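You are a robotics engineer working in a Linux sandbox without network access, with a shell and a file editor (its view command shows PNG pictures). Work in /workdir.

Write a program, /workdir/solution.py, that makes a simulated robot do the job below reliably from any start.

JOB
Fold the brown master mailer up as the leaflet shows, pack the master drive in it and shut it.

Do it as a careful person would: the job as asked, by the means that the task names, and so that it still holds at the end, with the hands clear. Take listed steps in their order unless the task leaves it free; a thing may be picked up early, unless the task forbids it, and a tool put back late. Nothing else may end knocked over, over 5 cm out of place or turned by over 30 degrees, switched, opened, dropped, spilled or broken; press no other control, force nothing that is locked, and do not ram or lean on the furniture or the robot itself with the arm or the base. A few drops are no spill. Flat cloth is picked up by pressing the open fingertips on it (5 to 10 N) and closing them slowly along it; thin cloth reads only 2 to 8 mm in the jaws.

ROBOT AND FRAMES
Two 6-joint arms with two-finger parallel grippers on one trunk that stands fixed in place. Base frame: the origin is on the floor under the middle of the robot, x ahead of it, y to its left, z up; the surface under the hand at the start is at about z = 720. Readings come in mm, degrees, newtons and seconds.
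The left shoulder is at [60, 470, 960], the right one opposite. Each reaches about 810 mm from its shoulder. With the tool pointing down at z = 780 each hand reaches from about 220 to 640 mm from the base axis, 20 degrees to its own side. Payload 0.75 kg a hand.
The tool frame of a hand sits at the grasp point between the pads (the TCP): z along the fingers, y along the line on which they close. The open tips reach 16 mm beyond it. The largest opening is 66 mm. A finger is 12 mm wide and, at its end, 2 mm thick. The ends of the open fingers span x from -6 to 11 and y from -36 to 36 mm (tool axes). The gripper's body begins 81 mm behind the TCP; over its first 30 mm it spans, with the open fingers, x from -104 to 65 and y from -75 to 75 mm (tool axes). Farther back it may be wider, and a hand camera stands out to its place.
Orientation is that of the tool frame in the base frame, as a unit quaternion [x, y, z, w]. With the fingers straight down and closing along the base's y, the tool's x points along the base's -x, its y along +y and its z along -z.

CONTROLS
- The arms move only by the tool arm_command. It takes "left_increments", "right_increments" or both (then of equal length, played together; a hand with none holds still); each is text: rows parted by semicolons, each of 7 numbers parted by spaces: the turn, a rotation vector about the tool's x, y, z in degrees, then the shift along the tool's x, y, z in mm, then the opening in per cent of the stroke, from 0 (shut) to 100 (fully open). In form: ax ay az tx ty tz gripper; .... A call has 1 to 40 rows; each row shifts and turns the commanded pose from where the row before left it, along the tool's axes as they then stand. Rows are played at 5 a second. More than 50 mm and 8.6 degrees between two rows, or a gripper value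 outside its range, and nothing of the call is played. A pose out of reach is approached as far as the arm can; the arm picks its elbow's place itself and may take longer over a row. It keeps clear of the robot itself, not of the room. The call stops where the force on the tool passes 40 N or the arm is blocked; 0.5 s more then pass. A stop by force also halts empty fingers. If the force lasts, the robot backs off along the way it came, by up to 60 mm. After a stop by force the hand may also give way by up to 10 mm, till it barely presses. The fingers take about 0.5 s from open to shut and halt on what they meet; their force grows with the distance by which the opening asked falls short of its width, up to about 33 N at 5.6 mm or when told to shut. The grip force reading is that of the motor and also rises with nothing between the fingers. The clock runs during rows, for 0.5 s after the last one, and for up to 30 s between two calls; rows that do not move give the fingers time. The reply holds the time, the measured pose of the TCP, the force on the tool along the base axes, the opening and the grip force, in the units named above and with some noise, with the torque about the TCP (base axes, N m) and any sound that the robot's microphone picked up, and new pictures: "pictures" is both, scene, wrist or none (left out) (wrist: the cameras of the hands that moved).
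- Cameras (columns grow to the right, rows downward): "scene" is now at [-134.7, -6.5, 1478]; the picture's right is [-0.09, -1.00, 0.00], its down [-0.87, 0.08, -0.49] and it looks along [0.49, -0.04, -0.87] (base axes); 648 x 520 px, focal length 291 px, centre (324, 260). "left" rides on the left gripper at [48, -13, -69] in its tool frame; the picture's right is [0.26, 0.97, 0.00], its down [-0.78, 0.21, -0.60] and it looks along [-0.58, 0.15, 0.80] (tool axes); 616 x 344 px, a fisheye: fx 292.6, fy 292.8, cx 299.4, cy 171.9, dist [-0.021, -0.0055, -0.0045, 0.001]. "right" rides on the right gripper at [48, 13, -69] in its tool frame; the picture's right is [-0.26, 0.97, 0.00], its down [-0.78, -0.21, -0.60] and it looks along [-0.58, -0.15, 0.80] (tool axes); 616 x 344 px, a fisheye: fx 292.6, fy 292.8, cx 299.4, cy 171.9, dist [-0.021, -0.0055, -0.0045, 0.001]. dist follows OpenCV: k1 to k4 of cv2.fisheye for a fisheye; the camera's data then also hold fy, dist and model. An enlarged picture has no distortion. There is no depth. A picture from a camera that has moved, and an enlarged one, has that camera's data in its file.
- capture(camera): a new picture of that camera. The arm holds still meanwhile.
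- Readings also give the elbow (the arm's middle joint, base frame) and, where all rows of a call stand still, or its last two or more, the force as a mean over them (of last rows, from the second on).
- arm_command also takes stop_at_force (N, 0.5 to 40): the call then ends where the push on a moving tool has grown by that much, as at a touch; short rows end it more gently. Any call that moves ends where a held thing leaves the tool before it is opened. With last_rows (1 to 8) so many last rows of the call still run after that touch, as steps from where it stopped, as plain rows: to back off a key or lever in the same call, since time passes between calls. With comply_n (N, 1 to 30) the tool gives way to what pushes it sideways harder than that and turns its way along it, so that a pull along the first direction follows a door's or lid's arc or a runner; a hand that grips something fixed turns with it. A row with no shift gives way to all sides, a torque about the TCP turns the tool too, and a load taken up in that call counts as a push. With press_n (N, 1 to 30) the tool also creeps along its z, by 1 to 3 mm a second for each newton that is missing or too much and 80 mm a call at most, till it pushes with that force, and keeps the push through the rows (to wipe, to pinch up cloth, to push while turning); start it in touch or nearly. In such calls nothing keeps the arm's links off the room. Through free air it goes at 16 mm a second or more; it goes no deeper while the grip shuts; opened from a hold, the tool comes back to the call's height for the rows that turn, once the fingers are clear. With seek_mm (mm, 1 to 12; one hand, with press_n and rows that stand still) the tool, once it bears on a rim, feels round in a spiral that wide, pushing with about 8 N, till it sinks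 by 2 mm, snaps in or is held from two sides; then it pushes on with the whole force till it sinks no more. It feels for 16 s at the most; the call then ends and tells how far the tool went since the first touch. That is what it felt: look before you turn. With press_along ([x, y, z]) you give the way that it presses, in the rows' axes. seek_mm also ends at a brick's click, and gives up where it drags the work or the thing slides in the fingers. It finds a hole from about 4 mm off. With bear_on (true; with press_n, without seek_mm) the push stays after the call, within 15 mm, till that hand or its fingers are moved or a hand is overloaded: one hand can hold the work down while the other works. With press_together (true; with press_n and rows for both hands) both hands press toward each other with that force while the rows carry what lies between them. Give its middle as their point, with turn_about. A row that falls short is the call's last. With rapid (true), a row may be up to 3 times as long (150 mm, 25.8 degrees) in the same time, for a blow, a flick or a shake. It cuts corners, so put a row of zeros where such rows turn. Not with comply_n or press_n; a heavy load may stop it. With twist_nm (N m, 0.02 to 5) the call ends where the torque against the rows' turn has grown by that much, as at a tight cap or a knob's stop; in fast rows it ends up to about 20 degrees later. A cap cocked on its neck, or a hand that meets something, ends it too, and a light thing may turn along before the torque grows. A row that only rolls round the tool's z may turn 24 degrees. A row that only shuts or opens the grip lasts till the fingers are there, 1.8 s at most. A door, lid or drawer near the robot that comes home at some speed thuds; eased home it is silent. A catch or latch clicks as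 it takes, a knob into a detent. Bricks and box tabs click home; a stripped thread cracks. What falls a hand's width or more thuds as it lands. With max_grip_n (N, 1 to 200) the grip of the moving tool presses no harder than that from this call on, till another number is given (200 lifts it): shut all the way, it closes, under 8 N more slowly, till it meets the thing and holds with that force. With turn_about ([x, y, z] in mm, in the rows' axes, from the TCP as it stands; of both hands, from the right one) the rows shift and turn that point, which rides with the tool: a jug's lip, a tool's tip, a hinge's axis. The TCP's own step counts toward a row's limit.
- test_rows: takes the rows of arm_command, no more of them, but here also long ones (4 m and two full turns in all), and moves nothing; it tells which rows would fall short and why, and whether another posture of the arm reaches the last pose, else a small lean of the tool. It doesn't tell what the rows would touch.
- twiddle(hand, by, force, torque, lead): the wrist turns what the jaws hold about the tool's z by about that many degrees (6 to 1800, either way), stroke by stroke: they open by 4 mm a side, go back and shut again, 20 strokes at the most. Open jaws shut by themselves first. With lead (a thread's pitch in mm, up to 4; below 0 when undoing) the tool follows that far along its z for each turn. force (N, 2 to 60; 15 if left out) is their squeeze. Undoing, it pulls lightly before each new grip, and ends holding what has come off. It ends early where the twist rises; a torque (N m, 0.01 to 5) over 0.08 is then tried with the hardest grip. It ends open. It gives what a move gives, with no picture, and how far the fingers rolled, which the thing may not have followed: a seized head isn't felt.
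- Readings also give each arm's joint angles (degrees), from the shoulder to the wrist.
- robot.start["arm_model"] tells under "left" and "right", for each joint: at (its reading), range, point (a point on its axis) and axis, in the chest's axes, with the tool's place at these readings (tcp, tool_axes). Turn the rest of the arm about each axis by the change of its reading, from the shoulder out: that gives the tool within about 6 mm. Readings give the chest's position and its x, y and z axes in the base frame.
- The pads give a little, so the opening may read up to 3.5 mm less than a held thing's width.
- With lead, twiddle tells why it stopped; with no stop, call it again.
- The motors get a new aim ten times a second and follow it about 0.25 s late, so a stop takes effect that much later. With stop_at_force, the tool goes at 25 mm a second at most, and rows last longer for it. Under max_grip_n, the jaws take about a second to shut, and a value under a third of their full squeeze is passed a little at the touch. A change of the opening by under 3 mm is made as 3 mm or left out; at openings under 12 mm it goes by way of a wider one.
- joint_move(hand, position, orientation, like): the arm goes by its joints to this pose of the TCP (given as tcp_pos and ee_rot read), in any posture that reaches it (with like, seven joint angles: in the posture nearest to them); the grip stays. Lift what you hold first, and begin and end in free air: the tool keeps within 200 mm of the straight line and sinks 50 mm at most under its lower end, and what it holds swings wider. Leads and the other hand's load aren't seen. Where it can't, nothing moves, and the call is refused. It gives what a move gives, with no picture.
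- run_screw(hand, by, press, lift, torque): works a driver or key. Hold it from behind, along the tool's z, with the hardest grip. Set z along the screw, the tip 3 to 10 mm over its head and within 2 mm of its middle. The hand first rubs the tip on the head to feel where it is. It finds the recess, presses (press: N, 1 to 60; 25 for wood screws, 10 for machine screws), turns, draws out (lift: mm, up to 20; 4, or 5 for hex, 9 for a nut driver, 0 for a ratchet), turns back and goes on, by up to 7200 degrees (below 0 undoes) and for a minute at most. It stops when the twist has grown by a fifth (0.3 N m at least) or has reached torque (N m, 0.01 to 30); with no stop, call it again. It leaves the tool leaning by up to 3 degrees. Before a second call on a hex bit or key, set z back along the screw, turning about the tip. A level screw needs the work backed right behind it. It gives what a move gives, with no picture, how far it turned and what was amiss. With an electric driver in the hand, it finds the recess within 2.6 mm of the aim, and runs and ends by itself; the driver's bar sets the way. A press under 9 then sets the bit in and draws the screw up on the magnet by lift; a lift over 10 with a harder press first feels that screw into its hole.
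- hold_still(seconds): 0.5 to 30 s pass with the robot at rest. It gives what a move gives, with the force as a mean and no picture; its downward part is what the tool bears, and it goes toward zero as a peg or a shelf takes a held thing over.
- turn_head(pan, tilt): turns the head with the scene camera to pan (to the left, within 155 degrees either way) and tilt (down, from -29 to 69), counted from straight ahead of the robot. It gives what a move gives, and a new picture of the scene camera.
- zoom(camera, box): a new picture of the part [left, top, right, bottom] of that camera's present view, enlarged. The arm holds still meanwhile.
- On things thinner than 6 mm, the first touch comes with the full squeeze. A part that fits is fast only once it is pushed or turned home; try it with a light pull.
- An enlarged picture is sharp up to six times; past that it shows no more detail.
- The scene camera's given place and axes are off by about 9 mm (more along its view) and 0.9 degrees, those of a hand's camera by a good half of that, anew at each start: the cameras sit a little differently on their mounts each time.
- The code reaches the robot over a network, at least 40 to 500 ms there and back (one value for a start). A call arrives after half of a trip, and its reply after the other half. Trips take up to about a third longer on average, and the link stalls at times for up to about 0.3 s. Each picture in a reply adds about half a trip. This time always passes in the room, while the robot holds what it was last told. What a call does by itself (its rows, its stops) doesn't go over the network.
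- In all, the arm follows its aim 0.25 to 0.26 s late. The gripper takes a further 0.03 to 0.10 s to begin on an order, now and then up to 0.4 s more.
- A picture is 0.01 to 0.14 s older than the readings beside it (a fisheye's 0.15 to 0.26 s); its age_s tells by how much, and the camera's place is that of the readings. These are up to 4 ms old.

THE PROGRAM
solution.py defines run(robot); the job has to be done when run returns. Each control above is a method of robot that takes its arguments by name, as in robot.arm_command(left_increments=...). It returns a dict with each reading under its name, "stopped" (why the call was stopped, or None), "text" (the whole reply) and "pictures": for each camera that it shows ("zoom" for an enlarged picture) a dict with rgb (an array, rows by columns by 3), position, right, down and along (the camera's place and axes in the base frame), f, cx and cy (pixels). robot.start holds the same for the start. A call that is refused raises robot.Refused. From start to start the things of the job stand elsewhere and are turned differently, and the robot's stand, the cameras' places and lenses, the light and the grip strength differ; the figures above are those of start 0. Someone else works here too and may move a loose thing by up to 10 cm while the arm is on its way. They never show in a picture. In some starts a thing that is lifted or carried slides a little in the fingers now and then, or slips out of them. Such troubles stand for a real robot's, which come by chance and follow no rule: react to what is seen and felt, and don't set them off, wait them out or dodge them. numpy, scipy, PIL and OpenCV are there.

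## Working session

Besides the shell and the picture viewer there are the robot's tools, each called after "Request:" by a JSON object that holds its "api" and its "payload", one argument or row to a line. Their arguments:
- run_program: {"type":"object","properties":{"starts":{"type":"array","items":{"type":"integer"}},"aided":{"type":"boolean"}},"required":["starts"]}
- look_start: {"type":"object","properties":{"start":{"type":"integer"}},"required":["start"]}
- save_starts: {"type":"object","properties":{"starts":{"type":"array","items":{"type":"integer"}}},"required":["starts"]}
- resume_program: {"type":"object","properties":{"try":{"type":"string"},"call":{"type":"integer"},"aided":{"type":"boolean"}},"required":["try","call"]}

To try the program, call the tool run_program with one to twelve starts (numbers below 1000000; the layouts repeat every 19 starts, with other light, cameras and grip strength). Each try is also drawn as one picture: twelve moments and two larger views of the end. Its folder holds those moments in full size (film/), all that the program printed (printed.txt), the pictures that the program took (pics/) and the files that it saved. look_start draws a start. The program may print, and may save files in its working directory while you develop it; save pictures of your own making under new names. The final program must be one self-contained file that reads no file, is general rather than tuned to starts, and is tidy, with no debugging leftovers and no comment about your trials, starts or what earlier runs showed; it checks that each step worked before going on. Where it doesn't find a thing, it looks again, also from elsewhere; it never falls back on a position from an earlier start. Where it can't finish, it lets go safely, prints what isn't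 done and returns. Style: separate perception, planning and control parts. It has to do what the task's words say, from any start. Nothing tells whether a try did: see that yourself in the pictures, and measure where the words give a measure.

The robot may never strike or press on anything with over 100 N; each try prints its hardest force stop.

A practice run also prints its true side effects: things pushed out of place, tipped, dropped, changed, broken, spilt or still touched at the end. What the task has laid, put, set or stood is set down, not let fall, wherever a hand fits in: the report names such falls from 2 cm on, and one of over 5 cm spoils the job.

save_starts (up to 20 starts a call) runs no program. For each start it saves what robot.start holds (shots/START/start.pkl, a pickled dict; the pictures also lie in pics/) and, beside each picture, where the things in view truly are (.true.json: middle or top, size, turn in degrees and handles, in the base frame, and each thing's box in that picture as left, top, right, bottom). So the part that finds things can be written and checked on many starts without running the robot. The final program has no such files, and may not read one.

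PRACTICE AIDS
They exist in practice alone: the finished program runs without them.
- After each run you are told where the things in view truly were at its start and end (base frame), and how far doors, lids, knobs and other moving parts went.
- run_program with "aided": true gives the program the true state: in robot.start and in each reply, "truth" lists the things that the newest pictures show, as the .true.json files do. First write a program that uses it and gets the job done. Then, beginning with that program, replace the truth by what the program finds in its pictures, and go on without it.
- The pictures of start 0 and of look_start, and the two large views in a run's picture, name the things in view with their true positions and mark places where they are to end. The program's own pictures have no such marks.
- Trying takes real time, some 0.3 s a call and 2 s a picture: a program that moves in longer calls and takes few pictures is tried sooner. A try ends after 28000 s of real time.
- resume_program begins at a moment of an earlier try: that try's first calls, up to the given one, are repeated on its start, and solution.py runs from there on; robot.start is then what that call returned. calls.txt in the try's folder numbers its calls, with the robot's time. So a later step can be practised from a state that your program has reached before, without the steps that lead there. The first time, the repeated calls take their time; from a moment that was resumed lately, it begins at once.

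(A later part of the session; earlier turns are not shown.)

```bash
cd /workdir; cat src/d_see.py
```

```text
# ======================================================================
# Perception: fitting the models to pictures of the scene camera
# ======================================================================


def ramp(value, low, high):
    return np.clip((value - low) / (high - low), 0, 1)


def sample(image, pixels):
    return map_coordinates(image, [pixels[..., 1], pixels[..., 0]], order=1)


def square(size):
    return np.ones((int(size) | 1,) * 2, np.uint8)


def painted(shape, solids_in_pixels):
    mask = np.zeros(shape, np.uint8)
    for corners in solids_in_pixels:
        cv2.fillConvexPoly(mask, cv2.convexHull(np.round(corners * 16).astype(np.int32)), 1, shift=4)
    return mask


class View:
    """A picture. `mount` corrects the camera's given pose, and `screens` are solids that hide the work."""

    def __init__(self, picture, mount, screens=()):
        self.given = frame(np.column_stack([picture[k] for k in ("right", "down", "along")]), picture["position"])
        self.pose = self.given @ mount
        self.focal, self.centre = picture["f"], np.array([picture["cx"], picture["cy"]]) - 0.5
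        rgb = cv2.GaussianBlur(picture["rgb"].astype(np.float32), (0, 0), 0.8)
        red, green, blue = np.log(rgb + 6).transpose(2, 0, 1)
        self.light, self.warmth, self.redness = rgb.max(axis=2), red - blue, red - green
        hidden = painted(self.light.shape, map(self.project, screens))
        self.open = 1 - cv2.dilate(hidden, square(self.focal / 100))

    def project(self, points):
        seen = apply(np.linalg.inv(self.pose), points)
        return seen[..., :2] / seen[..., 2:] * self.focal + self.centre

    def rays(self, pixels):
        """A far point on the line of sight of each pixel."""
        return apply(self.pose, 1000 * np.column_stack([(pixels - self.centre) / self.focal, np.ones(len(pixels))]))

    def scale(self, point):
        """Pixels per mm at a point."""
        return self.focal / ((point - self.pose[:3, 3]) @ self.pose[:3, 2])

    def roughness(self, points):
        """How much the brightness varies within 2 mm of each point."""
        spread = cv2.morphologyEx(np.log(self.light + 10), cv2.MORPH_GRADIENT, square(4 * self.scale(points[0])))
        return sample(spread * self.open, self.project(points))

    def from_above(self, image, corner, shape, step, z=TABLE_Z):
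        """The image laid onto a level plane; rows run along x and columns along y."""
        grid = np.stack(np.mgrid[:shape[0], :shape[1]], axis=-1) * step + corner
        pixels = self.project(np.dstack([grid, np.full(shape, z)])).astype(np.float32)
        return cv2.remap(image.astype(np.float32), pixels[..., 0], pixels[..., 1], cv2.INTER_LINEAR)

    def onto_plane(self, points, z=TABLE_Z):
        """Where the lines of sight through points meet a level plane."""
        eye = self.pose[:3, 3]
        return (eye + (points - eye) * (z - eye[2]) / (points[..., 2:] - eye[2]))[..., :2]


class Palette:
    """Colours are told apart relative to the mat's, which shows the light and the camera's cast.

    Evidence for a thing is an image with 1 on it, -1 beside it and 0 where that cannot be told.
    """

    def __init__(self, view):
        light, warmth, redness = (view.from_above(image, (260, -250), (75, 150), 4).ravel()
                                  for image in (view.light, view.warmth, view.redness))
        lit = light > 0.5 * np.percentile(light, 75)
        mat = lit & (redness < np.percentile(redness[lit], 20) + 0.08)
        self.light, self.warmth, self.redness = (np.median(v[mat]) for v in (light, warmth, redness))

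    def shares(self, view):
        """How surely each pixel is lit, shows the mat, is at least as warm as card, and is more vivid than card."""
        light, warmth, redness = view.light / self.light, view.warmth - self.warmth, view.redness - self.redness
        lit = ramp(light, 0.2, 0.42)
        warm = np.minimum(ramp(redness, 0.1, 0.26), ramp(warmth - 0.36 * (1 - lit), 0.12, 0.36))
        vivid = ramp(redness - 0.3 * (1 - ramp(light, 0.3, 0.8)), 0.42, 0.58)
        return lit, 1 - ramp(redness, 0.05, 0.15), warm, vivid

    def card(self, view):
        lit, mat, warm, vivid = self.shares(view)
        return (warm * (1 - vivid) - (1 - warm) * np.maximum(lit, mat)) * view.open

    def drive(self, view):
        """The orange case; its black and white label counts neither way."""
        _, mat, warm, vivid = self.shares(view)
        yellow = ramp(view.warmth - view.redness - (self.warmth - self.redness), 0.05, 0.25)
        return (vivid * yellow - mat - warm * (1 - vivid)) * view.open

    def not_mat(self, view):
        return (np.abs(view.redness - self.redness) > 0.11) | (view.light < 0.25 * self.light)


def outline_samples(view, solids, spacing=5):
    """Samples along the silhouette of convex solids: weights on their corners, and outward normals."""
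    pixels = [view.project(corners) for corners in solids]
    mask, flat = painted(view.light.shape, pixels), np.vstack(pixels)
    weights, normals, first = [], [], 0
    for corners in pixels:
        hull = first + cv2.convexHull(corners.astype(np.float32), returnPoints=False).ravel()
        for a, b in zip(hull, np.roll(hull, -1)):
            along = flat[b] - flat[a]
            for part in np.arange(spacing / 2, np.linalg.norm(along), spacing) / np.linalg.norm(along):
                weights.append(np.zeros(len(flat)))
                weights[-1][[a, b]] = 1 - part, part
                normals.append(unit((along[1], -along[0])))
        first += len(corners)
    weights, normals = np.array(weights), np.array(normals)
    spots = weights @ flat
    free = sum(sample(mask.astype(float), spots + away * normals) for away in (2.5, 5)) < 0.5
    free &= ((spots > 3) & (spots < np.array(mask.shape[::-1]) - 4)).all(axis=1)
    return weights[free], normals[free]


def find_steps(evidence, spots, normals, reach, margin):
    """Along each normal, where the evidence turns from inside to outside, and whether that is clear."""
    offsets = np.arange(-reach - margin, reach + margin + 0.1, 0.5)
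    profiles = sample(evidence, spots[:, None] + offsets[:, None] * normals[:, None])
    size = int(2 * margin)
    sums = np.cumsum(profiles + 0.15 * (1 - np.abs(profiles)), axis=1)
    inside, outside = sums[:, size:-size] - sums[:, :-2 * size], sums[:, size:-size] - sums[:, 2 * size:]
    best = (inside + outside - 0.02 * np.abs(offsets[size:-size])).argmax(axis=1)
    rows = np.arange(len(spots))
    return offsets[size + best] + 0.25, (inside[rows, best] > 0.35 * size) & (outside[rows, best] > 0.5 * size)


def solve(misses, x, spread, tolerance):
    """Robust least squares for an x that is expected near 0."""
    for _ in range(4):
        miss = misses(x)
        slopes = np.column_stack([(misses(x + 0.01 * step) - miss) / 0.01 for step in np.diag(spread)])
        weighted = slopes.T / (1 + (miss / tolerance) ** 2)
        x = x - np.linalg.solve(weighted @ slopes + np.eye(len(x)), weighted @ miss + x / spread) * spread
    return x


def fit_outline(view, evidence, build, spread, reaches, margin=5):
    """Fit build(x), a list of convex solids, to the edges in the evidence; x starts at 0 and has a known spread.

    Gives x, and the share of the visible outline that is found where it is then expected.
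    """
    x, spread = np.zeros(len(spread)), np.array(spread, float)
    scale = view.scale(build(x)[0][0])
    for reach in reaches:
        weights, normals = outline_samples(view, build(x))
        spots = weights @ view.project(np.vstack(build(x)))
        visible = sample(view.open, spots) > 0
        offsets, clear = find_steps(evidence, spots, normals, reach * scale, margin * scale)
        weights, normals, found = weights[clear], normals[clear], (spots + offsets[:, None] * normals)[clear]

        def misses(x):
            return ((weights @ view.project(np.vstack(build(x))) - found) * normals).sum(axis=1) / scale

        x = solve(misses, x, spread, max(1, reach / 3))
    return x, (np.abs(misses(x)) < 2.5).sum() / max(20, visible.sum())


def search(view, evidence, solids, pose, reach, turns, step=4):
    """The place and turn, near a pose on the table, at which solids in that pose's frame cover the evidence best."""
    shadows = [[view.onto_plane(apply(pose @ turn(UP, angle), corners)) for corners in solids] for angle in turns]
    points = np.vstack([np.vstack(shadow) for shadow in shadows])
    corner, shape = points.min(axis=0) - 16, tuple((np.ptp(points, axis=0) + 32).astype(int) // step)
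    slack = int(reach / step)
    ground = view.from_above(evidence, corner - slack * step, tuple(np.add(shape, 2 * slack)), step)
    best = (-np.inf, pose)
    for angle, shadow in zip(turns, shadows):
        inside = painted(shape, [(spots - corner)[:, ::-1] / step for spots in shadow])
        template = 2.0 * inside - cv2.dilate(inside, square(7))
        scores = cv2.matchTemplate(ground, template.astype(np.float32), cv2.TM_CCORR) / np.abs(template).sum()
        by = (np.array(np.unravel_index(scores.argmax(), scores.shape)) - slack) * step
        if scores.max() > best[0]:
            best = scores.max(), shift(*by, 0) @ pose @ turn(UP, angle)
    return best[1]


def coverage(view, evidence, solids):
    """The evidence that solids cover, in square mm."""
    return (evidence * painted(evidence.shape, map(view.project, solids))).sum() / view.scale(solids[0][0]) ** 2


def nudged(pose, x):
    return pose @ shift(x[0], x[1], 0) @ turn(UP, x[2])


def find_fingers(view, tool, reach):
    """Look for the dark tips of an open hand, near where `tool` puts them.

    For each that shows: a point in the tool frame, its pixel, and a weight for misses in pixels.
    """
    solids, scale = hand_solids(STROKE), view.scale(tool[:3, 3])
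    weights, normals = outline_samples(view, [apply(tool, part) for part in solids], 2)
    points, light = weights @ np.vstack(solids), np.log(view.light + 8)
    shifts = block(*[steps(-reach * scale, reach * scale, reach / 24)] * 2, [0])[:, :2]
    found = []
    for finger in (0, 1):
        tip = (weights[:, 8 * finger:8 * finger + 8].sum(axis=1) > 0.5) & (points[:, 2] > -14)
        firmness = normals[tip].T @ normals[tip]
        if (points[tip, 2] > 10).sum() < 6 or np.linalg.eigvalsh(firmness)[0] < 3:
            continue
        spots, outward = view.project(apply(tool, points[tip])) + shifts[:, None], 1.5 * scale * normals[tip]
        contrast = sample(light, spots + outward) - sample(light, spots - outward)
        scores = np.clip(contrast, -0.2, 0.5).mean(axis=1)
        if scores.max() > 0.4:
            best = (scores + 0.1 * contrast.mean(axis=1)).argmax()
            point = points[tip].mean(axis=0)
            found.append((point, view.project(apply(tool, point)) + shifts[best],
                          np.linalg.cholesky(3 * firmness / tip.sum()).T / scale))
    return found


class Calibration:
    """Finds the joints' offsets, and what is left of the camera's error, from sights of the fingers and touches."""

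    SPREAD = np.array([1, 1, 1, 1.5, 1.5, 4] * 2 + [8, 8, 0.8, 3])

    def __init__(self, arms, camera):
        self.arms, self.camera = arms, camera
        self.x = np.zeros(len(self.SPREAD))
        self.sights, self.touches = [], []

    @staticmethod
    def offsets(x, side):
        return x[:6] if side == LEFT else x[6:12]

    def camera_move(self, x):
        return shift(*(x[15] * self.camera[:3, 2] + (x[12], x[13], 0))) @ turn(UP, x[14], BENCH[:3, 3])

    def tool(self, x, side, q):
        return self.arms[side].chain(q + self.offsets(x, side))[0]

    def tool_as_seen(self, x, side, q):
        return inverse(self.camera_move(x)) @ self.tool(x, side, q)

    def fit(self, reach):
        """Gives the fewest fingertips of one hand that agree with the result."""
        found = [(side, q, view, *finger) for side, q, view in self.sights
                 for finger in find_fingers(view, self.tool_as_seen(self.x, side, q), reach)]
        tips = np.vstack(hand_solids(0)[:2])

        def sight_misses(x):
            return np.reshape([weight @ (view.project(apply(self.tool_as_seen(x, side, q), point)) - pixel)
                               for side, q, view, point, pixel, weight in found], (-1, 2))

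        def misses(x):
            heights = [apply(self.tool(x, side, q), tips)[:, 2].min() - z for side, q, z in self.touches]
            return np.r_[sight_misses(x).ravel(), heights]

        for tolerance in (reach / 2, reach / 5, 2):
            self.x = solve(misses, self.x, self.SPREAD, tolerance)
        agreeing = [sight[0] for sight, miss in zip(found, sight_misses(self.x)) if np.linalg.norm(miss) < 3]
        return min(map(agreeing.count, HAND))


class Eyes:
    """Keeps the mailer's pose and crease angles up to date, finds the drive and knows where other things stand."""

    GAZES = [(4, 47, 0), (-16, 52, -200), (24, 43, 200)]  # pan, tilt, and how far left of the bench to search

    def __init__(self, robot, screens):
        self.robot, self.screens = robot, screens
        self.levelling = self.mount = np.eye(4)
        self.gaze = self.whole = self.view = self.palette = self.pose = self.surroundings = None
        self.clutter = []
        self.angles = {name: 0.0 for name in PANELS if name != "base"}
        self.expected = {}

    # ---- Pictures

    def looking_round(self, find, problem):
        """What find() gives from the usual gaze or, failing that, from another."""
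        for gaze in self.GAZES:
            if gaze != self.gaze:
                self.whole = self.robot.turn_head(pan=gaze[0], tilt=gaze[1])["pictures"]["scene"]
                self.gaze = gaze
            found = find()
            if found is not None:
                return found
        raise Trouble(problem)

    @property
    def camera(self):
        return View(self.whole, self.mount)

    @property
    def focus(self):
        return shift(0, self.gaze[2], 0) @ BENCH

    def move_camera(self, move):
        """Take the levelled camera to be off by this move in the base frame."""
        given = self.camera.given
        self.mount = np.linalg.inv(given) @ move @ given @ self.levelling

    def picture(self, points, border):
        """An enlarged picture that holds these points, with a border round them."""
        camera, points = self.camera, np.atleast_2d(points)
        size, pixels = np.array(camera.light.shape[::-1]), camera.project(points)
        wanted = np.ptp(pixels, axis=0) + 2 * border * camera.scale(points[0])
        half = min((wanted / size).max(), 1) * size / 2
        middle = np.clip((pixels.min(axis=0) + pixels.max(axis=0)) / 2, half, size - half)
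        reply = self.robot.zoom(camera="scene", box=np.r_[middle - half, middle + half].round().astype(int).tolist())
        return View(reply["pictures"]["zoom"], self.mount, [PLATFORM, *self.clutter, *self.screens()])

    def overview(self):
        return self.picture(self.focus[:3, 3], 380)

    # ---- The first look

    def survey(self):
        """Find the flat blank. As it lies on the table, it also shows the camera's height and tilt."""
        self.levelling = self.mount = np.eye(4)
        self.clutter = []
        lying = self.looking_round(self.find_blank, "the flat mailer is not in sight")
        eye = self.camera.pose[:3, 3]
        level = frame(spin(np.degrees(cross(lying[:3, 2], UP))))
        level[:3, 3] = eye - apply(level, eye)
        level = shift(0, 0, TABLE_Z - apply(level @ lying, (0, 70, 0))[2]) @ level
        self.move_camera(level)
        self.levelling = self.mount
        self.pose = on_table(*(level @ lying)[:2, 3], yaw_of(lying))

    def find_blank(self):
        view = self.overview()
        self.palette = Palette(view)
        flat, guess = mailer_solids(np.eye(4), {}), shift(-50, 80, 0) @ self.focus
        pose = search(view, self.palette.card(view), flat, guess, 260, range(-90, 91, 5))
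        middle = apply(pose, (0, 70, 0))
        view = self.picture(middle, 210)
        evidence = self.palette.card(view)
        pose = search(view, evidence, flat, pose, 20, range(-4, 5, 2))

        def moved(x):
            return shift(*(middle + x[:3])) @ frame(spin(x[3:])) @ shift(*-middle) @ pose

        x, share = fit_outline(view, evidence, lambda x: mailer_solids(moved(x), {}),
                               [10, 10, 12, 0.7, 0.7, 2], (10, 6, 4, 3))
        return moved(x) if share > 0.5 else None

    def note_surroundings(self):
        """Note where other things stand, and screen off those of the card's colour, such as the leaflet's drawings."""
        own = [apply(self.find_drive(), DRIVE), *mailer_solids(self.pose, self.angles)]
        view = self.overview()
        rest = (cv2.dilate(painted(view.light.shape, map(view.project, own)), square(15)) == 0) & (view.open > 0)
        brown, other = (cv2.morphologyEx(np.uint8(mask & rest), cv2.MORPH_OPEN, square(5))
                        for mask in (self.palette.card(view) > 0, self.palette.not_mat(view)))
        self.surroundings = view, cv2.dilate(other, square(15))
        self.clutter = [view.rays(cv2.convexHull(contour)[:, 0])
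                        for contour in cv2.findContours(brown, cv2.RETR_EXTERNAL, cv2.CHAIN_APPROX_SIMPLE)[0]]

    def crowding(self, points):
        """How many of these points may lie in some other thing, which would hide them and the table under them."""
        view, things = self.surroundings
        feet = points * (1, 1, 0) + TABLE_Z * UP
        return int((sample(things, view.project(points)) & sample(things, view.project(feet))).sum())

    # ---- The mailer

    def expect(self, angles):
        """Name the creases that are about to be worked, and the angles that they should then rest at."""
        self.expected.update(angles)

    def look(self):
        self.pose, self.angles, self.view = self.looking_round(self.find_mailer, "the mailer is not clearly seen")
        self.expected = {}

    def find_mailer(self):
        fits = [self.track(self.pose)]
        if fits[0][0] < 0.7:
            view = self.overview()
            solids = mailer_solids(np.eye(4), {**self.angles, **self.expected})
            fits.append(self.track(search(view, self.palette.card(view), solids, self.pose, 160, range(-60, 61, 5))))
        share, *found = max(fits, key=lambda fit: fit[0])
        return found if share > 0.5 else None

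    def track(self, pose):
        """Fit the mailer near a pose. Gives the share of its outline that fits, its pose and angles, and the view."""

        def done_by(part):
            return {name: old + (self.expected.get(name, old) - old) * part for name, old in self.angles.items()}

        view = self.picture(np.vstack(mailer_solids(pose, done_by(0)) + mailer_solids(pose, done_by(1))), 45)
        evidence = self.palette.card(view)
        pose = search(view, evidence, mailer_solids(np.eye(4), done_by(1)), pose, 32, range(-9, 10, 3))
        guess = done_by(max(steps(0, 1.2, 0.1), key=lambda part: coverage(
            view, evidence, mailer_solids(pose, done_by(part))) - 150 * abs(part - 1)))
        loose = {("outer", LEFT): 1.5, ("outer", RIGHT): 1.5, "back": 5, "lid": 5} if guess["back"] > 10 else {}
        loose.update({name: 6 for name in self.expected})

        def bent(x):
            return {**guess, **{name: guess[name] + by for name, by in zip(loose, x[3:])}}

        x, share = fit_outline(view, evidence, lambda x: mailer_solids(nudged(pose, x), bent(x)),
                               [6, 6, 3, *loose.values()], (10, 6, 3))
        return share, nudged(pose, x), bent(x), view

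    def measure_by_edge(self, name):
        """The angle of a panel that stands before the rest of the card, from the flutes that show in its cut edge."""
        self.angles[name] = max(steps(-21, 120, 3), key=lambda angle: self.view.roughness(
            apply(self.pose @ panel_pose(name, {**self.angles, name: angle}), CUT_EDGES[name])).mean())

    def top_is_even(self):
        """Whether the lid lies level up to the front wall: no edge or crease crosses it, beside its print."""
        strips = [block(steps(u - 4, u + 4, 2), steps(-42, 42, 1), [WALL + CARD]) for u in (-64, 64)]
        return min(self.view.roughness(apply(self.pose, strip)).reshape(5, -1).mean(axis=0).max()
                   for strip in strips) < 0.25

    # ---- The drive

    def drive_near(self, guess, height=0.0):
        """The drive's pose if it lies near a guess, at that height above the table."""
        view = self.picture(guess[:3, 3], 130)
        raised = [corners for corners in mailer_solids(self.pose, self.angles) if corners[:, 2].max() > TABLE_Z + 20]
        evidence, solid = self.palette.drive(view), DRIVE + height * UP
        hidden = painted(evidence.shape, map(view.project, raised)) & (evidence < 0)
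        evidence, view.open = evidence * (1 - hidden), view.open * (1 - hidden)
        pose = search(view, evidence, [solid], guess, 40, range(-30, 31, 6), 2)
        x, share = fit_outline(view, evidence, lambda x: [apply(nudged(pose, x), solid)], [4, 4, 5], (6, 3), 3)
        return nudged(pose, x) if share > 0.4 else None

    def find_drive(self):
        def find():
            view = self.overview()
            return self.drive_near(search(view, self.palette.drive(view), [DRIVE], self.focus, 400, range(0, 180, 10)))

        return self.looking_round(find, "the drive is not in sight")

    def drive_is_inside(self):
        drive = self.drive_near(self.pose, CARD)
        return drive is not None and (np.abs(apply(inverse(self.pose) @ drive, DRIVE)[:, :2]) < (83, 58)).all()
```

```bash
cd /workdir; cat src/e_plan.py
```

```text
# ======================================================================
# Planning: fingertip paths in the mailer's frame
# ======================================================================


class Way:
    """A waypoint: a frame at the fingertip, the opening, which finger is meant and the force it is to exert."""

    def __init__(self, pose, gap=0.0, offset=0.0, force=(0, 0, 0)):
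        self.pose, self.gap, self.offset, self.force = pose, gap, offset, np.asarray(force, float)

    @property
    def tip(self):
        return self.pose[:3, 3]

    @property
    def contact(self):
        return TIP + (0, self.offset, 0)

    @property
    def tcp(self):
        return self.pose @ shift(*-self.contact)

    def seen_from(self, pose):
        return Way(pose @ self.pose, self.gap, self.offset, pose[:3, :3] @ self.force)

    def but(self, by=(0, 0, 0), back=0.0, gap=None, force=(0, 0, 0)):
        """The same waypoint, shifted, drawn back along the fingers or with another opening or force."""
        pose = shift(*by) @ self.pose @ shift(0, 0, -back)
        return Way(pose, self.gap if gap is None else gap, self.offset, force)

    def pressing(self, force):
        return self.but(force=-force * UP)

    def towards(self, other, part):
        rot = self.pose[:3, :3] @ spin(part * rotvec(self.pose[:3, :3].T @ other.pose[:3, :3]))
        mix = [a + (b - a) * part for a, b in ((self.tip, other.tip), (self.gap, other.gap),
                                               (self.offset, other.offset), (self.force, other.force))]
        return Way(frame(rot, mix[0]), *mix[1:])


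def way(side, tip, out=0.0, back=0.0, roll=0.0, gap=0.0, finger=(0, 0), force=(0, 0, 0)):
    """A waypoint for the hand of one side.

    The hand leans `out` to its own side and `back` towards the lid. At roll 0 the fingers close along u; roll 90
    turns the bulky side of the hand towards the other hand. `finger`, a direction, puts the fingertip
    on that side at `tip`, not the middle between the two.
    """
    along = -unit((side * np.tan(np.radians(out)), np.tan(np.radians(back)), 1))
    x = np.array([side * sind(roll), -cosd(roll), 0])
    x = unit(x - along * (x @ along))
    pose = frame(np.column_stack([x, cross(along, x), along]), tip)
    return Way(pose, gap, np.sign(pose[:2, 1] @ finger) * (gap / 2 + 1), force)


def blend(keys, at):
    """The row of a table at a value of its first column."""
    keys = np.array(keys, float)
    return [np.interp(at, keys[:, 0], column) for column in keys.T[1:]]


def on_card(side, u, v, out, back=0.0, roll=0.0):
    """A fingertip on flat card. It has to keep well off the creases, in which it would lodge."""
    return way(side, (u, v, CARD + 0.5), out, back, roll)


def out_of_sight(side):
    return way(side, (side * 290, -70, 240), 15, 0, 0, STROKE).seen_from(BENCH)


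def parked(side):
    return way(side, (side * 190, -30, 130), 30)


def showing_fingers(side):
    """Postures that show the camera the fingertips, with each joint at a range of angles."""
    postures = [(130, -60, 100, 30, 10, -90), (110, 60, 55, 10, 10, -90), (130, -30, 100, 10, -20, -45),
                (130, -60, 90, 30, 10, 0), (130, -60, 100, 40, -10, 0), (110, 60, 100, 50, -10, 90),
                (110, 90, 80, 40, -10, 90), (120, 90, 70, 30, -10, 90)]
    return [way(side, (side * u, v, z), *lean, STROKE).seen_from(BENCH) for u, v, z, *lean in postures]


def is_free(model, spot):
    """Whether an arm reaches a waypoint of the base frame, clear of the platform and of what stands far back."""
    x, _, z = apply(spot.tcp, np.vstack(hand_solids(spot.gap))).T
    q, fits = model.posture(spot.tcp)
    easy = q[1] < model.limits[1, 1] - 4 and q[2] > 45
    return fits and easy and x.max() < 610 and not ((x < 184) & (z < 845)).any()


# ---- Laying the things out


TRAY_PLACE, LID_PLACE = on_table(376, 48, -90), on_table(360, 44, -90)
LOW = 17  # the height at which the drive is carried
DRIVE_ROOM = block(steps(-48, 48, 12), steps(-36, 36, 12), [0])
OVER_THE_WALL = [(158, -6, LOW - CARD), (158, -6, WALL + 32), (0, -6, WALL + 32), (0, 0, WALL)]


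def flat_place(pose):
    """Where the flat blank is worked on."""
    return on_table(310, np.clip(pose[1, 3], 40, 108), -90)


def folding_place(pose, crowding):
    """Farther from the robot, where there is room to work on the front wall, and on the right side flap."""
    hand = at_flap(RIGHT, SIDE_EDGE + 16, 9).tcp
    return min((on_table(384, y, -90) for y in steps(pose[1, 3], 138, 6)),
               key=lambda place: crowding(apply(place @ hand, OPEN_HAND)))


def plan_drag(models, start, goal, flat):
    """For each hand, the path of a fingertip that presses on the blank and slides it to its goal.

    Where they cannot both reach it, one hand alone takes it nearer by its middle.
    """
    poses = [part_way(start, goal, part) for part in steps(0, 1, 0.1)]
    spots = [(120, 0), (172, 0), (184, 0)] + ([(110, 80), (97, 172), (55, 0)] if flat else [])

    def options(side, spots):
        paths = ([on_card(side, 0, 0, out).seen_from(on_table(*apply(pose, (side * u, v, 0))[:2], -90))
                  for pose in poses] for u, v in spots for out in (22, 36))
        return [path for path in paths if all(is_free(models[side], spot) for spot in path[::5])]

    def room(pair):
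        return min(min(left.tip[1] - right.tip[1] for left, right in zip(*pair)), 200)

    pair = max(itertools.product(options(LEFT, spots), options(RIGHT, spots)), key=room, default=None)
    if pair is not None and room(pair) > 130:
        return dict(zip((LEFT, RIGHT), pair))
    alone = [{side: path} for side in HAND for path in options(side, [(0, 82 if flat else 0)])]
    require(alone, "the mailer is out of reach")
    return alone[0]


def dragging(path, force):
    """A fingertip's path, pressing down and pushing against the table's friction."""
    ahead = at_most((path[-1].tip - path[0].tip) / 20, 1)
    return [spot.but(force=force * (0.45 * ahead - UP)) for spot in path[1:]]


def is_aside(drive, start, goal, margin=0):
    """Whether the drive is clear of the blank, going from start to goal, of the folding hands and of the lid."""
    corners = apply(drive, block((-48, 0, 48), (-27, 27), [0]))
    u, v, _ = apply(inverse(goal), corners).T
    if not ((u > 156 + margin) & (v > 138 + margin)).all() or LID_PLACE[1, 3] - drive[1, 3] < 152 + margin:
        return False
    for part in steps(0, 1, 0.2):
        spots = apply(inverse(part_way(start, goal, part)), corners)[:, :2]
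        if any(cv2.pointPolygonTest(np.float32(panel[3]), tuple(spot), True) > -9 - margin
               for panel in PANELS.values() for spot in spots):
            return False
    return True


def place_aside(start, goal, crowding):
    def crowded(pose):
        return crowding(apply(pose, DRIVE_ROOM))

    places = [goal @ shift(u, 182, 0) for u in range(220, 330, 5)]
    places = [pose for pose in places if is_aside(pose, start, goal, 12) and crowded(pose) < 8]
    require(places, "there is no free place for the drive")
    return min(places, key=crowded)


def plan_nudge(model, drive, crowding):
    """The path of a fingertip on the drive's top, which slides it to where there is room to grip it."""
    nearer = np.clip(drive[0, 3], 280, 505) - drive[0, 3]
    goal = min((shift(nearer, aside, 0) @ drive for aside in (0, 25, -25, 50, -50)),
               key=lambda pose: crowding(apply(pose, DRIVE_ROOM)))
    spots = [part_way(drive, goal, part)[:2, 3] + (np.clip(nearer / 6, -12, 12), 0) for part in steps(0, 1, 0.1)]
    for back, out, roll in itertools.product((0, -20, 20, -35, 35, -45), (0, 22), (0, 90)):
        path = [way(RIGHT, (0, 0, 21), out, back, roll).seen_from(on_table(*spot, -90)) for spot in spots]
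        if all(is_free(model, spot) for spot in path[::5]):
            return path
    raise Trouble("the drive is out of reach")


def plan_carry(model, drive, goal, route, crowding, mailer):
    """The grip on the drive, the waypoints of its route and the grip at its goal (either way round).

    An upright hand is best, but it leans to keep within reach, and clear of the mailer and of other things.
    """
    raised = mailer[mailer[:, 2] > TABLE_Z + 20]
    low, high = raised.min(axis=0, initial=1e4) - 12, raised.max(axis=0, initial=-1e4) + 12
    options = []
    for out, back in itertools.product((0, 12, 24, 34), (0, 10, -10)):
        grip = way(RIGHT, (0, 0, 6 + 21 * abs(sind(back))), out, back, 90, STROKE)
        ends = [[spot for spot in (grip.seen_from(pose), grip.seen_from(pose @ turn(UP, 180)))
                 if is_free(model, spot) and is_free(model, spot.but(by=80 * UP))] for pose in (drive, goal)]
        for pick, place in itertools.product(*ends):
            first, last = (model.posture(spot.tcp)[0][5] for spot in (pick, place))
            if abs(last - first) > 150 or max(abs(first), abs(last)) > 160:
                continue
            path = [pick.but(by=LOW * UP), *[place.but(by=goal[:3, :3] @ by) for by in route], place.but(by=LOW * UP)]
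            passed = [pick] + [path[0].towards(path[1], part) for part in steps(0.2, 1, 0.2)]
            touches = sum(crowding(apply(spot.tcp, OPEN_HAND)) for spot in passed)
            touches += ((apply(pick.tcp, OPEN_HAND) > low) & (apply(pick.tcp, OPEN_HAND) < high)).all(axis=1).sum()
            options.append((10 * np.sqrt(touches) + out + 1.5 * abs(back) + abs(last - first) / 20, pick, path, place))
    require(options, "the drive is out of reach")
    return min(options, key=lambda option: option[0])[1:]


# ---- The back wall, raised by the left wing of the lid

WING = ("wing", LEFT)


def beside_wing(away, z, force=(0, 0, 0)):
    return way(LEFT, (-WING_EDGE - away, 176, z), 20, gap=STROKE, finger=(-1, 0), force=force)


def prying(floor, top, inset):
    """A fingertip on the table presses against the flat wing's edge and takes it up by friction."""
    span = WING_EDGE - WING_HINGE
    path = [beside_wing(-inset, floor, force) for force in ((2, 0, -4), (8.4, 0, -3), (14, 0, -1))]
    for angle in steps(2, top, 4):
        radius = span - inset - np.interp(angle, (28, 60), (0, 8))
        inwards, upwards = np.array([cosd(angle), 0, -sind(angle)]), np.array([sind(angle), 0, cosd(angle)])
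        force = np.interp(angle, (10, 36, 60), (14, 6, 3)) * inwards + np.interp(angle, (0, 40), (0, 3)) * upwards
        path.append(beside_wing(radius * cosd(angle) - span, floor + radius * sind(angle), force))
    return path


def under_wing(u, z, out=54):
    return way(LEFT, (u, 142, z), out, 10, 180, STROKE, (-1, 0))


def round_to_wing():
    """The hand turns round, so that its bulky side will stay on top, and comes down beside the wing."""
    return [way(LEFT, (-140, 176, 60), 20, gap=STROKE), way(LEFT, (-150, 170, 60), 25, 0, -90, STROKE),
            under_wing(-140, 40, 40), under_wing(-130, 12)]


def wing_pinch(back, lid=None, bend=None, push=0.0):
    """The hand that pinches the wing, at these angles of the back wall, the lid and the wing."""
    lid = min(10, back / 3) if lid is None else lid
    bend = np.interp(back, (0, 50, 90, 140), (38, 30, 0, -38)) if bend is None else bend
    pose = frame(np.array([[0, 0, 1], [-1, 0, 0], [0, -1, 0]]), (-88, 142, MID)) @ turn((0, 1, 0), 18) @ turn(UP, 180)
    return Way(pose, force=push * UP).seen_from(panel_pose(WING, {"back": back, "lid": lid, WING: bend}))


def tipped_forward(angle, pull=0.0):
    """The pinched blank, tipped over the crease of its front wall."""
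    pinch = wing_pinch(86 - angle / 6, -8, 0).but(force=pull * UP)
    return pinch.seen_from(turn((1, 0, 0), angle, np.array([0, -HALF_WIDTH, MID])))


# ---- The front wall, the ears and the side walls


def before_front(z):
    return way(LEFT, (64, -120, z), 5, -14, -80, STROKE, (0, -1))


def front_push(angle, force=0.0):
    pose = panel_pose("front", {"front": angle})
    radius, out, back, gap = blend([(8, 49, 5, -14, 66), (40, 44, 5, -14, 66), (58, 41, 5, -14, 66),
                                    (85, 38, 8, -17, 66), (110, 38, 10, -20, 59), (150, 38, 10, -22, 46)], angle)
    return way(LEFT, apply(pose, (64, -HALF_WIDTH - radius, -1)), out, back, -80, gap, (0, -1),
               (pose[:3, 2] + (0.4 * pose[1, 2], 0, 0)) * force)


def wall_grip(side, wall):
    """The way in to a grip that steadies the box: on its front wall, or on the side wall next to the hand."""
    if wall == "front":
        grip = way(side, (side * 40, -HALF_WIDTH, 34), 25, 0, -90, 40)
        return [grip.but(by=(side * 50, -10, 78)), grip.but(by=45 * UP), grip]
    grip = way(side, (side * 85, -5, 37), 0, -37, 0, 40)
    return [grip.but(by=(side * 60, 0, 40), back=60), grip.but(back=60), grip]


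def ear_push(side, end, angle, z=30, radius=37):
    """The shut fingers behind an ear that is folded in by an angle."""
    radial = np.array([side * cosd(angle), -end * sind(angle)])
    normal = np.array([-side * sind(angle), -end * cosd(angle)])
    clearance = MID + np.hypot(2 * sind(angle), 6 * cosd(angle))
    u, v = (side * EAR_HINGE, end * HALF_WIDTH) + radius * radial - clearance * normal
    back = np.interp(angle, (90, 165), (0, 16)) if end == FRONT else -np.interp(angle, (0, 55, 165), (0, 14, 16))
    return way(side, (u, v, z), 50, back)


def before_ear(side, end, z):
    """Outside an open ear. The back wall may lean outward, and its ear with it."""
    return ear_push(side, end, -42, z, 40 + z / 15).but(by=(0, 10 if end == BACK else 0, 0))


def behind_lid(side, back, lid, u=96):
    return way(side, panel_point("lid", {"back": back, "lid": lid}, side * u, 165, -14), 55)


def tilted(grip, side, angle):
    """A grip on the box, after the box has been tilted to lift the flap of one side."""
    return grip.but(by=angle / 3 * UP).seen_from(turn((0, -side, 0), angle, np.array([-side * HALF_LENGTH, 0, 0])))


def at_flap(side, u, z):
    return way(side, (side * u, -8, z), 40)


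def round_crease(side, keys, finger):
    """A fingertip's path round the foot of a side wall, from rows of angle, radius, out, back, gap and force."""
    return [way(side, (side * (HALF_LENGTH + radius * cosd(angle)), -8, MID + radius * sind(angle)), out, back, 0, gap,
                (side * finger, 0), force * np.array([-side * sind(angle), 0, cosd(angle)]))
            for angle in steps(keys[0][0], keys[-1][0], 6) for radius, out, back, gap, force in [blend(keys, angle)]]


def side_sweep(side):
    """One finger takes the flat flap up and over the ears, and the other comes to stand outside it.

    The card sticks to the finger, so the flap would buckle if the finger came nearer before the wall is upright.
    """
    return round_crease(side, [(10, 90, 40, 0, 0, 1), (62, 88, 40, 0, 0, 1.5), (88, 88, 24, -4, 0, 2),
                               (102, 87, 8, -18, 0, 3), (112, 83, 6, -26, 50, 3), (124, 73, 15, -26, 64, 2)], -1)


def side_lift(side):
    """For a flap that is curled: the fingers push its wall upright, and one of them then opens over the top."""
    rise = round_crease(side, [(8, 68, 40, 0, 0, 0), (14, 42, 40, 0, 0, 0), (65, 42, 48, 0, 0, 1),
                               (82, 42, 52, 0, 0, 2)], 1)
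    return rise + [way(side, (side * (HALF_LENGTH + u), -8, z), out, back, 0, gap, (side, 0))
                   for u, z, out, back, gap in ((20, 46, 52, 0, 22), (3, 47, 52, 0, 28), (2, 46, 48, 0, 50),
                                                (2, 45, 26, -4, 54), (2, 46, 12, -20, 50))]


def side_roll(side):
    """The outer finger pushes the wall upright before the inner one presses the flap in; else it jams on the ears."""
    return [side_pinch(side, gap, z, out).but(force=(-side * push, 0, -press))
            for gap, z, out, push, press in ((44, 46, 15, 4, 1), (44, 41, 10, 1, 3), (42, 35, 6, 0, 3))]


def side_pinch(side, gap, z, out):
    return way(side, (side * (HALF_LENGTH + MID + 1), -8, z), out, -26, 0, gap, (side, 0))


# ---- The lid


def at_wing(side, angles, u, gap, fold=0.0):
    """Fingers astride the upright lid, at u beyond the crease of a wing, turned about that crease by `fold`."""
    upright = panel_pose("lid", angles) @ inverse(panel_pose("lid", {"back": 90}))
    spot = way(side, (side * (WING_HINGE + u), HALF_WIDTH, 123), 28, 0, 90, gap)
    return spot.seen_from(upright @ turn((0, 0, -side), fold, np.array([side * WING_HINGE, HALF_WIDTH, 0])))


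def tuck_pinch(lid, tuck, out, gap=0.0):
    pose = panel_pose("tuck", {"back": 90, "lid": lid, "tuck": tuck}) @ inverse(panel_pose("tuck", {"back": 90}))
    return way(RIGHT, (12, HALF_WIDTH, WALL + MID + TUCK_HINGE - LID_HINGE + 20), out, 0, 90, gap).seen_from(pose)


def tuck_lean(model, pose, lid, tuck):
    """The least lean of the hand at which the arm gets to the tuck flap with its elbow still bent."""
    for out in steps(24, 42, 2):
        q, fits = model.posture(tuck_pinch(lid, tuck, out).but(back=40).seen_from(pose).tcp)
        if fits and q[2] > 30:
            return out
    raise Trouble("the tuck flap is out of reach")


def lid_span(lid, tuck, on_tuck=33, on_lid=45, out=22, most_back=90, force=(0, 0, 0)):
    """The front finger on the tuck flap, the rear one on the lid, at these distances from their crease."""
    angles = {"back": 90, "lid": lid, "tuck": tuck}
    front = panel_point("tuck", angles, 0, TUCK_HINGE + on_tuck)
    span = panel_point("lid", angles, 0, TUCK_HINGE - on_lid) - front
    back = min(most_back, -np.degrees(np.arctan2(span[2], span[1])))
    gap = min(np.interp(lid, (-35, 0, 20), (0, 30, STROKE)), np.linalg.norm(span) - 1)
    return way(RIGHT, front, out, back, 90, gap, (0, -1)).but(back=6 * sind(out), force=force)


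def lowering_lid(lid, tuck):
    """The lid is brought forward by its tuck flap, which folds further on the way."""
    keys = [(-43, tuck, 22, 0, 47, -2), (-15, max(76, tuck), 24, 5, 44, 8), (10, max(84, tuck), 30, 22, 38, 24),
            (30, 88, 34, 35, 32, 24), (50, 90, 34, 45, 24, 24)]
    return [lid_span(angle, *blend(keys, angle), force=-UP) for angle in steps(lid, 50, 6)]


def behind_box(v, z, u=0.0):
    return way(LEFT, (u, HALF_WIDTH + v, z), 43, 24, 90)


def on_lid(lid, back, press=0.0):
    tip = panel_point("lid", {"back": 90, "lid": lid}, 0, TUCK_HINGE - 45, -2)
    return way(RIGHT, tip, 22, back, 90, STROKE, (0, 1)).pressing(press)
```

```bash
cd /workdir; cat src/f_rig.py; sed -n 1,250p src/g_job.py
```

```text
# ======================================================================
# Control: the arms
# ======================================================================


class Arm:
    """Turns waypoints into rows, making up for the joints' offsets, sag, friction and softness."""

    def __init__(self, side, reading):
        self.name = HAND[side]
        self.nominal = Kinematics(reading["arm_model"][self.name], reading["chest position"][2] * UP)
        self.model = self.nominal
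        self.rub = np.zeros(6)
        self.take_over(reading, STROKE)

    def joints(self, reading):
        pose = frame(Rotation.from_quat(reading[self.name + "_ee_rot"]).as_matrix(), reading[self.name + "_tcp_pos"])
        return self.nominal.solve(pose, np.array(reading[self.name + "_joint angles"])[JOINTS])[0]

    def take_over(self, reading, gap):
        """Go on from where the arm has come to rest; its commanded pose is not known."""
        self.q, self.command = self.joints(reading), None
        self.way = Way(self.model.chain(self.q)[0] @ shift(*TIP), gap)

    def correct(self, offsets):
        self.model = self.nominal.corrected(offsets)
        self.way.pose = self.model.chain(self.q)[0] @ shift(*self.way.contact)

    def solids(self, reading):
        """Convex parts that cover the hand and the forearm."""
        pose, _, points = self.model.chain(self.joints(reading))
        forearm = np.vstack([points[j] + block(*[(-40, 40)] * 3) for j in (2, 4)])
        return [apply(pose, part) for part in hand_solids(reading[self.name + "_opening"])] + [forearm]

    def spread(self, ways, speed):
        """Fill in waypoints, one for each row."""
        filled, last = [], self.way
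        for goal in ways:
            length = max(np.linalg.norm(goal.tip - last.tip), np.linalg.norm(goal.tcp[:3, 3] - last.tcp[:3, 3]) / 2)
            angle = np.linalg.norm(rotvec(last.pose[:3, :3].T @ goal.pose[:3, :3]))
            count = int(np.ceil(max(5 * length / speed, angle / 6.5, np.linalg.norm(goal.force - last.force) / 3,
                                    abs(goal.gap - last.gap) / 22, 0.5)))
            filled += [last.towards(goal, (i + 1) / count) for i in range(count)]
            last = goal
        return filled

    def swing(self, goal):
        """Waypoints of a move by the joints, for big turns of the wrist."""
        q, fits = self.model.posture(goal.tcp)
        require(fits, f"the {self.name} hand cannot reach {goal.tip.round()}")
        ways = []
        for part in steps(0, 1, 6 / max(6, np.abs(q - self.q).max()))[1:]:
            between = self.way.but().towards(goal, part)
            between.pose = self.model.chain(self.q + (q - self.q) * part)[0] @ shift(*between.contact)
            ways.append(between)
        return ways

    def postures(self, ways):
        q = self.q
        for goal in ways:
            q, fits = self.model.follow(goal.tcp, q)
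            require(fits, f"the {self.name} hand cannot reach {goal.tip.round()}")
            yield goal, q

    def rows(self, postures):
        rows = []
        for goal, q in postures:
            self.rub = np.clip(self.rub + (q - self.q) / 0.08, -1, 1)
            sag, band = self.model.droop(q)
            aim = self.nominal.chain(q - sag + band * self.rub + self.model.give(q, goal.force, goal.contact))[0]
            step = inverse(self.command) @ aim
            twist, move = at_most(rotvec(step[:3, :3]), 8.5), at_most(step[:3, 3], 49.5)
            rows.append([*twist, *move, np.clip(100 * goal.gap / STROKE, 0, 100)])
            self.q, self.way, self.command = q, goal, self.command @ frame(spin(twist), move)
        return [" ".join(f"{value:.4f}" for value in row) for row in rows]


class Rig:
    """Both arms. Waypoints are given in a work frame, mostly the mailer's."""

    def __init__(self, robot):
        self.robot, self.reading = robot, robot.start
        self.arms = {side: Arm(side, robot.start) for side in HAND}
        self.work = np.eye(4)
        self.clicks = 0

    def anchor(self, side):
        """Make the commanded pose known, by a joint move to where the hand is."""
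        arm = self.arms[side]
        pose = arm.nominal.chain(self.joints(side))[0]
        self.reading = self.robot.joint_move(
            hand=arm.name, position=pose[:3, 3].tolist(), like=self.reading[arm.name + "_joint angles"],
            orientation=Rotation.from_matrix(pose[:3, :3]).as_quat().tolist())
        arm.command = pose

    def joints(self, side):
        return self.arms[side].joints(self.reading)

    def solids(self):
        return [part for arm in self.arms.values() for part in arm.solids(self.reading)]

    def way(self, side):
        return self.arms[side].way.seen_from(inverse(self.work))

    def tip(self, side):
        arm = self.arms[side]
        return apply(inverse(self.work) @ arm.model.chain(self.joints(side))[0], arm.way.contact)

    def opening(self, side):
        return self.reading[HAND[side] + "_opening"]

    def wait(self, seconds):
        self.reading = self.robot.hold_still(seconds=seconds)

    def local(self, ways):
        return [w.seen_from(inverse(self.work)) for w in ways]

    def spread(self, side, ways, speed):
        return self.local(self.arms[side].spread([w.seen_from(self.work) for w in ways], speed))

    def go(self, side, *ways, speed=120):
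        self.together({side: ways}, speed)

    def swing(self, goals):
        """Move by the joints, through free air."""
        self.together({side: self.local(self.arms[side].swing(goal.seen_from(self.work)))
                       for side, goal in goals.items()}, 200)

    def together(self, paths, speed=120):
        """Move along waypoints. Nothing moves unless all of them are within reach."""
        paths = {side: self.arms[side].spread([w.seen_from(self.work) for w in ways], speed)
                 for side, ways in paths.items()}
        count = max(map(len, paths.values()))
        paths = {side: list(self.arms[side].postures(ways + ways[-1:] * (count - len(ways))))
                 for side, ways in paths.items()}
        done = short_rows = 0
        while done < count:
            played, short = self.play({side: ways[done:done + 40] for side, ways in paths.items()})
            done, short_rows = done + played, short_rows + short
            require(short_rows < 5, "an arm cannot follow its path")

    def play(self, paths):
        """One call. Gives the number of rows played, and whether the last of them fell short."""
        for side in paths:
            if self.arms[side].command is None:
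                self.anchor(side)
        rows = {HAND[side] + "_increments": "; ".join(self.arms[side].rows(ways)) for side, ways in paths.items()}
        self.reading = self.robot.arm_command(pictures="none", **rows)
        self.clicks += self.reading["text"].count("click")
        short, stop = re.search(r"out of reach.*?row (\d+)", self.reading["text"]), self.reading["stopped"]
        for side in HAND if stop else paths if short else ():
            arm = self.arms[side]
            arm.take_over(self.reading, self.opening(side) if arm.way.gap else 0.0)
        if stop:
            raise (Slip if "left the tool" in stop else Trouble)(f"a move was stopped ({stop})")
        return (int(short.group(1)), True) if short else (max(map(len, paths.values())), False)


# ======================================================================
# Control: the job
# ======================================================================


class Job:
    """Each step starts from what the camera shows and ends with a check, so that it can be tried again."""

    TRIES = 3

    def __init__(self, robot):
        self.rig = Rig(robot)
        self.eyes = Eyes(robot, self.rig.solids)
        self.mishaps = Trouble, robot.Refused
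        self.calibration = None
        self.place = None  # where the mailer is being worked on
        self.grip = None  # the hand that steadies the box, and the wall that it holds
        self.locked = set()  # the sides whose tabs have clicked

    def steps(self):
        return [
            ("finding the mailer and the hands", self.get_bearings),
            ("laying the blank out", self.lay_out),
            ("raising the back wall", self.back_wall),
            ("raising the front wall", self.front_wall),
            ("folding the left ears in", lambda: self.ears(LEFT)),
            ("folding the right ears in", lambda: self.ears(RIGHT)),
            ("rolling the right side wall in", lambda: self.side_wall(RIGHT)),
            ("rolling the left side wall in", lambda: self.side_wall(LEFT)),
            ("folding the left wing", lambda: self.wing(LEFT)),
            ("folding the right wing", lambda: self.wing(RIGHT)),
            ("folding the tuck flap", self.tuck),
            ("packing the drive", self.pack),
            ("shutting the lid", self.shut),
        ]

    def attempt(self, name, step):
        for tried in range(self.TRIES):
            try:
                if tried and self.place is not None:
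                    self.look()
                self.bring_back()
                step()
                return True
            except self.mishaps as trouble:
                print(f"{name}: {trouble}")
                self.free_hands()
        return False

    # ---- Shared moves

    def look(self):
        self.eyes.look()
        self.rig.work = self.eyes.pose

    def look_again(self):
        """Just before a touch: the mailer has to be where it was."""
        before = self.eyes.pose
        self.look()
        require(near(before, self.eyes.pose, 15, 8), "the mailer has moved")

    def angle(self, name):
        return self.eyes.angles[name]

    @property
    def lid(self):
        """The lid's angle from upright."""
        return self.angle("back") + self.angle("lid") - 90

    @property
    def models(self):
        return {side: arm.model for side, arm in self.rig.arms.items()}

    def withdraw(self, *sides):
        self.rig.swing({side: out_of_sight(side).seen_from(inverse(self.rig.work)) for side in sides or HAND})

    def free_hands(self):
        """From anywhere: stop pressing, let go, draw back along the fingers and move away."""
        rig = self.rig
        self.grip, rig.work = None, BENCH

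        def draw_back(side):
            here, opening = rig.way(side).but(), rig.opening(side)
            loose = here.but(gap=min(STROKE, max(here.gap, opening + 24))) if opening > 1 else here
            rig.go(side, here, loose, loose, speed=60)
            rig.go(side, loose.but(back=50), speed=60)

        def rise(side):
            here = rig.way(side)
            rig.go(side, here.but(by=(side * max(0, 150 - side * here.tip[0]), 0, max(0, 150 - here.tip[2]))))

        for side, move in itertools.product(HAND, (draw_back, rise, self.withdraw)):
            try:
                move(side)
            except self.mishaps as trouble:
                print(f"clearing the {HAND[side]} hand: {trouble}")

    def hold(self, spot, side, force):
        self.rig.go(side, spot.but(by=18 * UP))
        self.rig.go(side, spot, spot.pressing(force), speed=30)

    def unhold(self, side):
        here = self.rig.way(side)
        self.rig.go(side, here.but(), here.but(by=5 * UP), here.but(by=20 * UP))

    def steady(self, side, wall="front"):
        """Have the box held by a wall."""
        rig = self.rig
        if self.grip == (side, wall):
            return
        self.let_go()
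        far, close, grip = wall_grip(side, wall)
        rig.swing({side: far, -side: parked(-side)})
        self.look_again()
        rig.go(side, close, grip, grip.but(gap=0), grip.but(gap=0), grip.but(gap=0).pressing(5), speed=80)
        self.grip = side, wall
        require(rig.opening(side) > 1, "the fingers missed the wall")
        self.look()

    def let_go(self):
        if self.grip:
            side = self.grip[0]
            here = self.rig.way(side).but()
            far, close, grip = wall_grip(*self.grip)
            self.grip = None
            self.rig.go(side, here, here.but(gap=36), here.but(gap=36),
                        *[here.but(by=spot.tip - grip.tip, gap=36) for spot in (close, far)])

    def slide(self, goal, *sides):
        """Slide the mailer to another place on the table, with the hands as they are on it."""
        held = {side: [self.rig.way(side).but()] for side in sides}
        self.rig.work = goal
        self.rig.together(held, speed=45)
        self.eyes.pose = self.place = goal
        if self.grip:
            self.rig.go(self.grip[0], self.rig.way(self.grip[0]).pressing(5))

    def bring_back(self):
        """If the mailer has been pushed well off its place, slide it back by its flat side flaps or by a wall."""
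        if self.place is None or near(self.place, self.eyes.pose, 25, 8):
            return
        self.let_go()
        self.withdraw()
        if self.angle(("outer", RIGHT)) < 20:
            self.drag(self.place)
        else:
            side = LEFT if self.eyes.pose[1, 3] > self.place[1, 3] - 30 else RIGHT
            self.steady(side, "side" if side in self.locked else "front")
            self.slide(self.place, side)
            self.let_go()
        self.withdraw()
        self.look()
        require(near(self.place, self.eyes.pose, 25, 8), "the mailer is not back in its place")

    # ---- Finding and laying out

    def get_bearings(self):
        rig, eyes = self.rig, self.eyes
        rig.work = np.eye(4)
        self.withdraw()
        eyes.survey()
        self.calibration = Calibration({side: arm.nominal for side, arm in rig.arms.items()}, eyes.camera.pose)
        for spots in zip(*map(showing_fingers, HAND)):
            rig.swing(dict(zip(HAND, spots)))
            view = eyes.picture((spots[0].tip + spots[1].tip) / 2 + 15 * UP, 175)
            self.calibration.sights += [(side, rig.joints(side), view) for side in HAND]
        self.withdraw()
        self.calibration.fit(26)
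        self.calibrate()
        eyes.note_surroundings()

    def calibrate(self):
        fit = self.calibration
        require(fit.fit(7) >= 5, "the fingertips are not clearly seen")
        for side, arm in self.rig.arms.items():
            arm.correct(fit.offsets(fit.x, side))
        self.eyes.move_camera(fit.camera_move(fit.x))
        self.look()

    def lay_out(self):
        """Put the drive aside if it is in the way, and slide the blank to where both hands can fold it."""
        rig, eyes = self.rig, self.eyes
        self.look()
        goal = flat_place(eyes.pose)
        if not is_aside(eyes.find_drive(), eyes.pose, goal):
            self.carry_drive(place_aside(eyes.pose, goal, eyes.crowding))
            require(is_aside(eyes.find_drive(), eyes.pose, goal), "the drive is still in the way")
            self.look()
        self.drag(goal)
        self.feel_card({LEFT: on_card(LEFT, -98, 168, 36), RIGHT: on_card(RIGHT, 60, 150, 38, -10, 90)})
        rig.together({side: [rig.way(side).but(), rig.way(side).but(by=60 * UP)] for side in HAND})
        self.calibrate()
        self.place = goal

    def feel_card(self, spots):
        """Press on the flat card, which also tells how high the fingertips truly are."""
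        rig = self.rig
        rig.swing({side: spot.but(by=70 * UP) for side, spot in spots.items()})
        self.look_again()
        rig.together({side: [spot.but(by=15 * UP)] for side, spot in spots.items()})
        rig.together({side: [spot, spot.pressing(8), spot.pressing(8)] for side, spot in spots.items()}, speed=30)
        self.calibration.touches += [(side, rig.joints(side), TABLE_Z + CARD - 1) for side in spots]

    def drag(self, goal):
        rig, eyes = self.rig, self.eyes
        for _ in range(3):
            paths = plan_drag(self.models, eyes.pose, goal, self.angle("back") < 20)
            self.feel_card({side: path[0].seen_from(inverse(rig.work)) for side, path in paths.items()})
            rig.work = np.eye(4)
            self.drag_along(paths)
            eyes.pose = goal
            self.look()
            if near(goal, eyes.pose, 8, 3):
                break
        require(near(goal, eyes.pose, 16, 6), "the blank does not follow the fingers")

    def drag_along(self, paths):
        """Fingertips that press on a thing take it along their paths, ease off and rise."""
        rig = self.rig
        paths = {side: [spot.but(by=(rig.tip(side)[2] - spot.tip[2]) * UP) for spot in path]
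                 for side, path in paths.items()}
        rig.together({side: dragging(path, 9) for side, path in paths.items()}, speed=60)
        rig.together({side: [path[-1].pressing(force) for force in (6, 4, 2, 1, 0)] + [path[-1].but(by=5 * UP)]
                      for side, path in paths.items()}, speed=20)
        rig.together({side: [path[-1].but(by=70 * UP)] for side, path in paths.items()})

    def nudge_drive(self, drive):
        rig = self.rig
        path = plan_nudge(self.models[RIGHT], drive, self.eyes.crowding)
        rig.swing({RIGHT: path[0].but(by=90 * UP)})
        self.check_drive(drive, 12)
        self.hold(path[0], RIGHT, 8)
        self.drag_along({RIGHT: path})
        self.withdraw(RIGHT)

    def check_drive(self, drive, within):
        """Just before a touch: the drive has to be where it was."""
        seen = self.eyes.drive_near(drive)
        require(seen is not None and near(drive, seen, within, within + 1), "the drive has moved")

    def carry_drive(self, goal, route=()):
        """Carry the drive to a goal, low over the table; `route` holds the shifts from the goal to pass on the way."""
        rig, eyes = self.rig, self.eyes
        rig.work = np.eye(4)
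        drive = eyes.find_drive()
        if not 250 < drive[0, 3] < 535:
            self.nudge_drive(drive)
            drive = eyes.find_drive()
```

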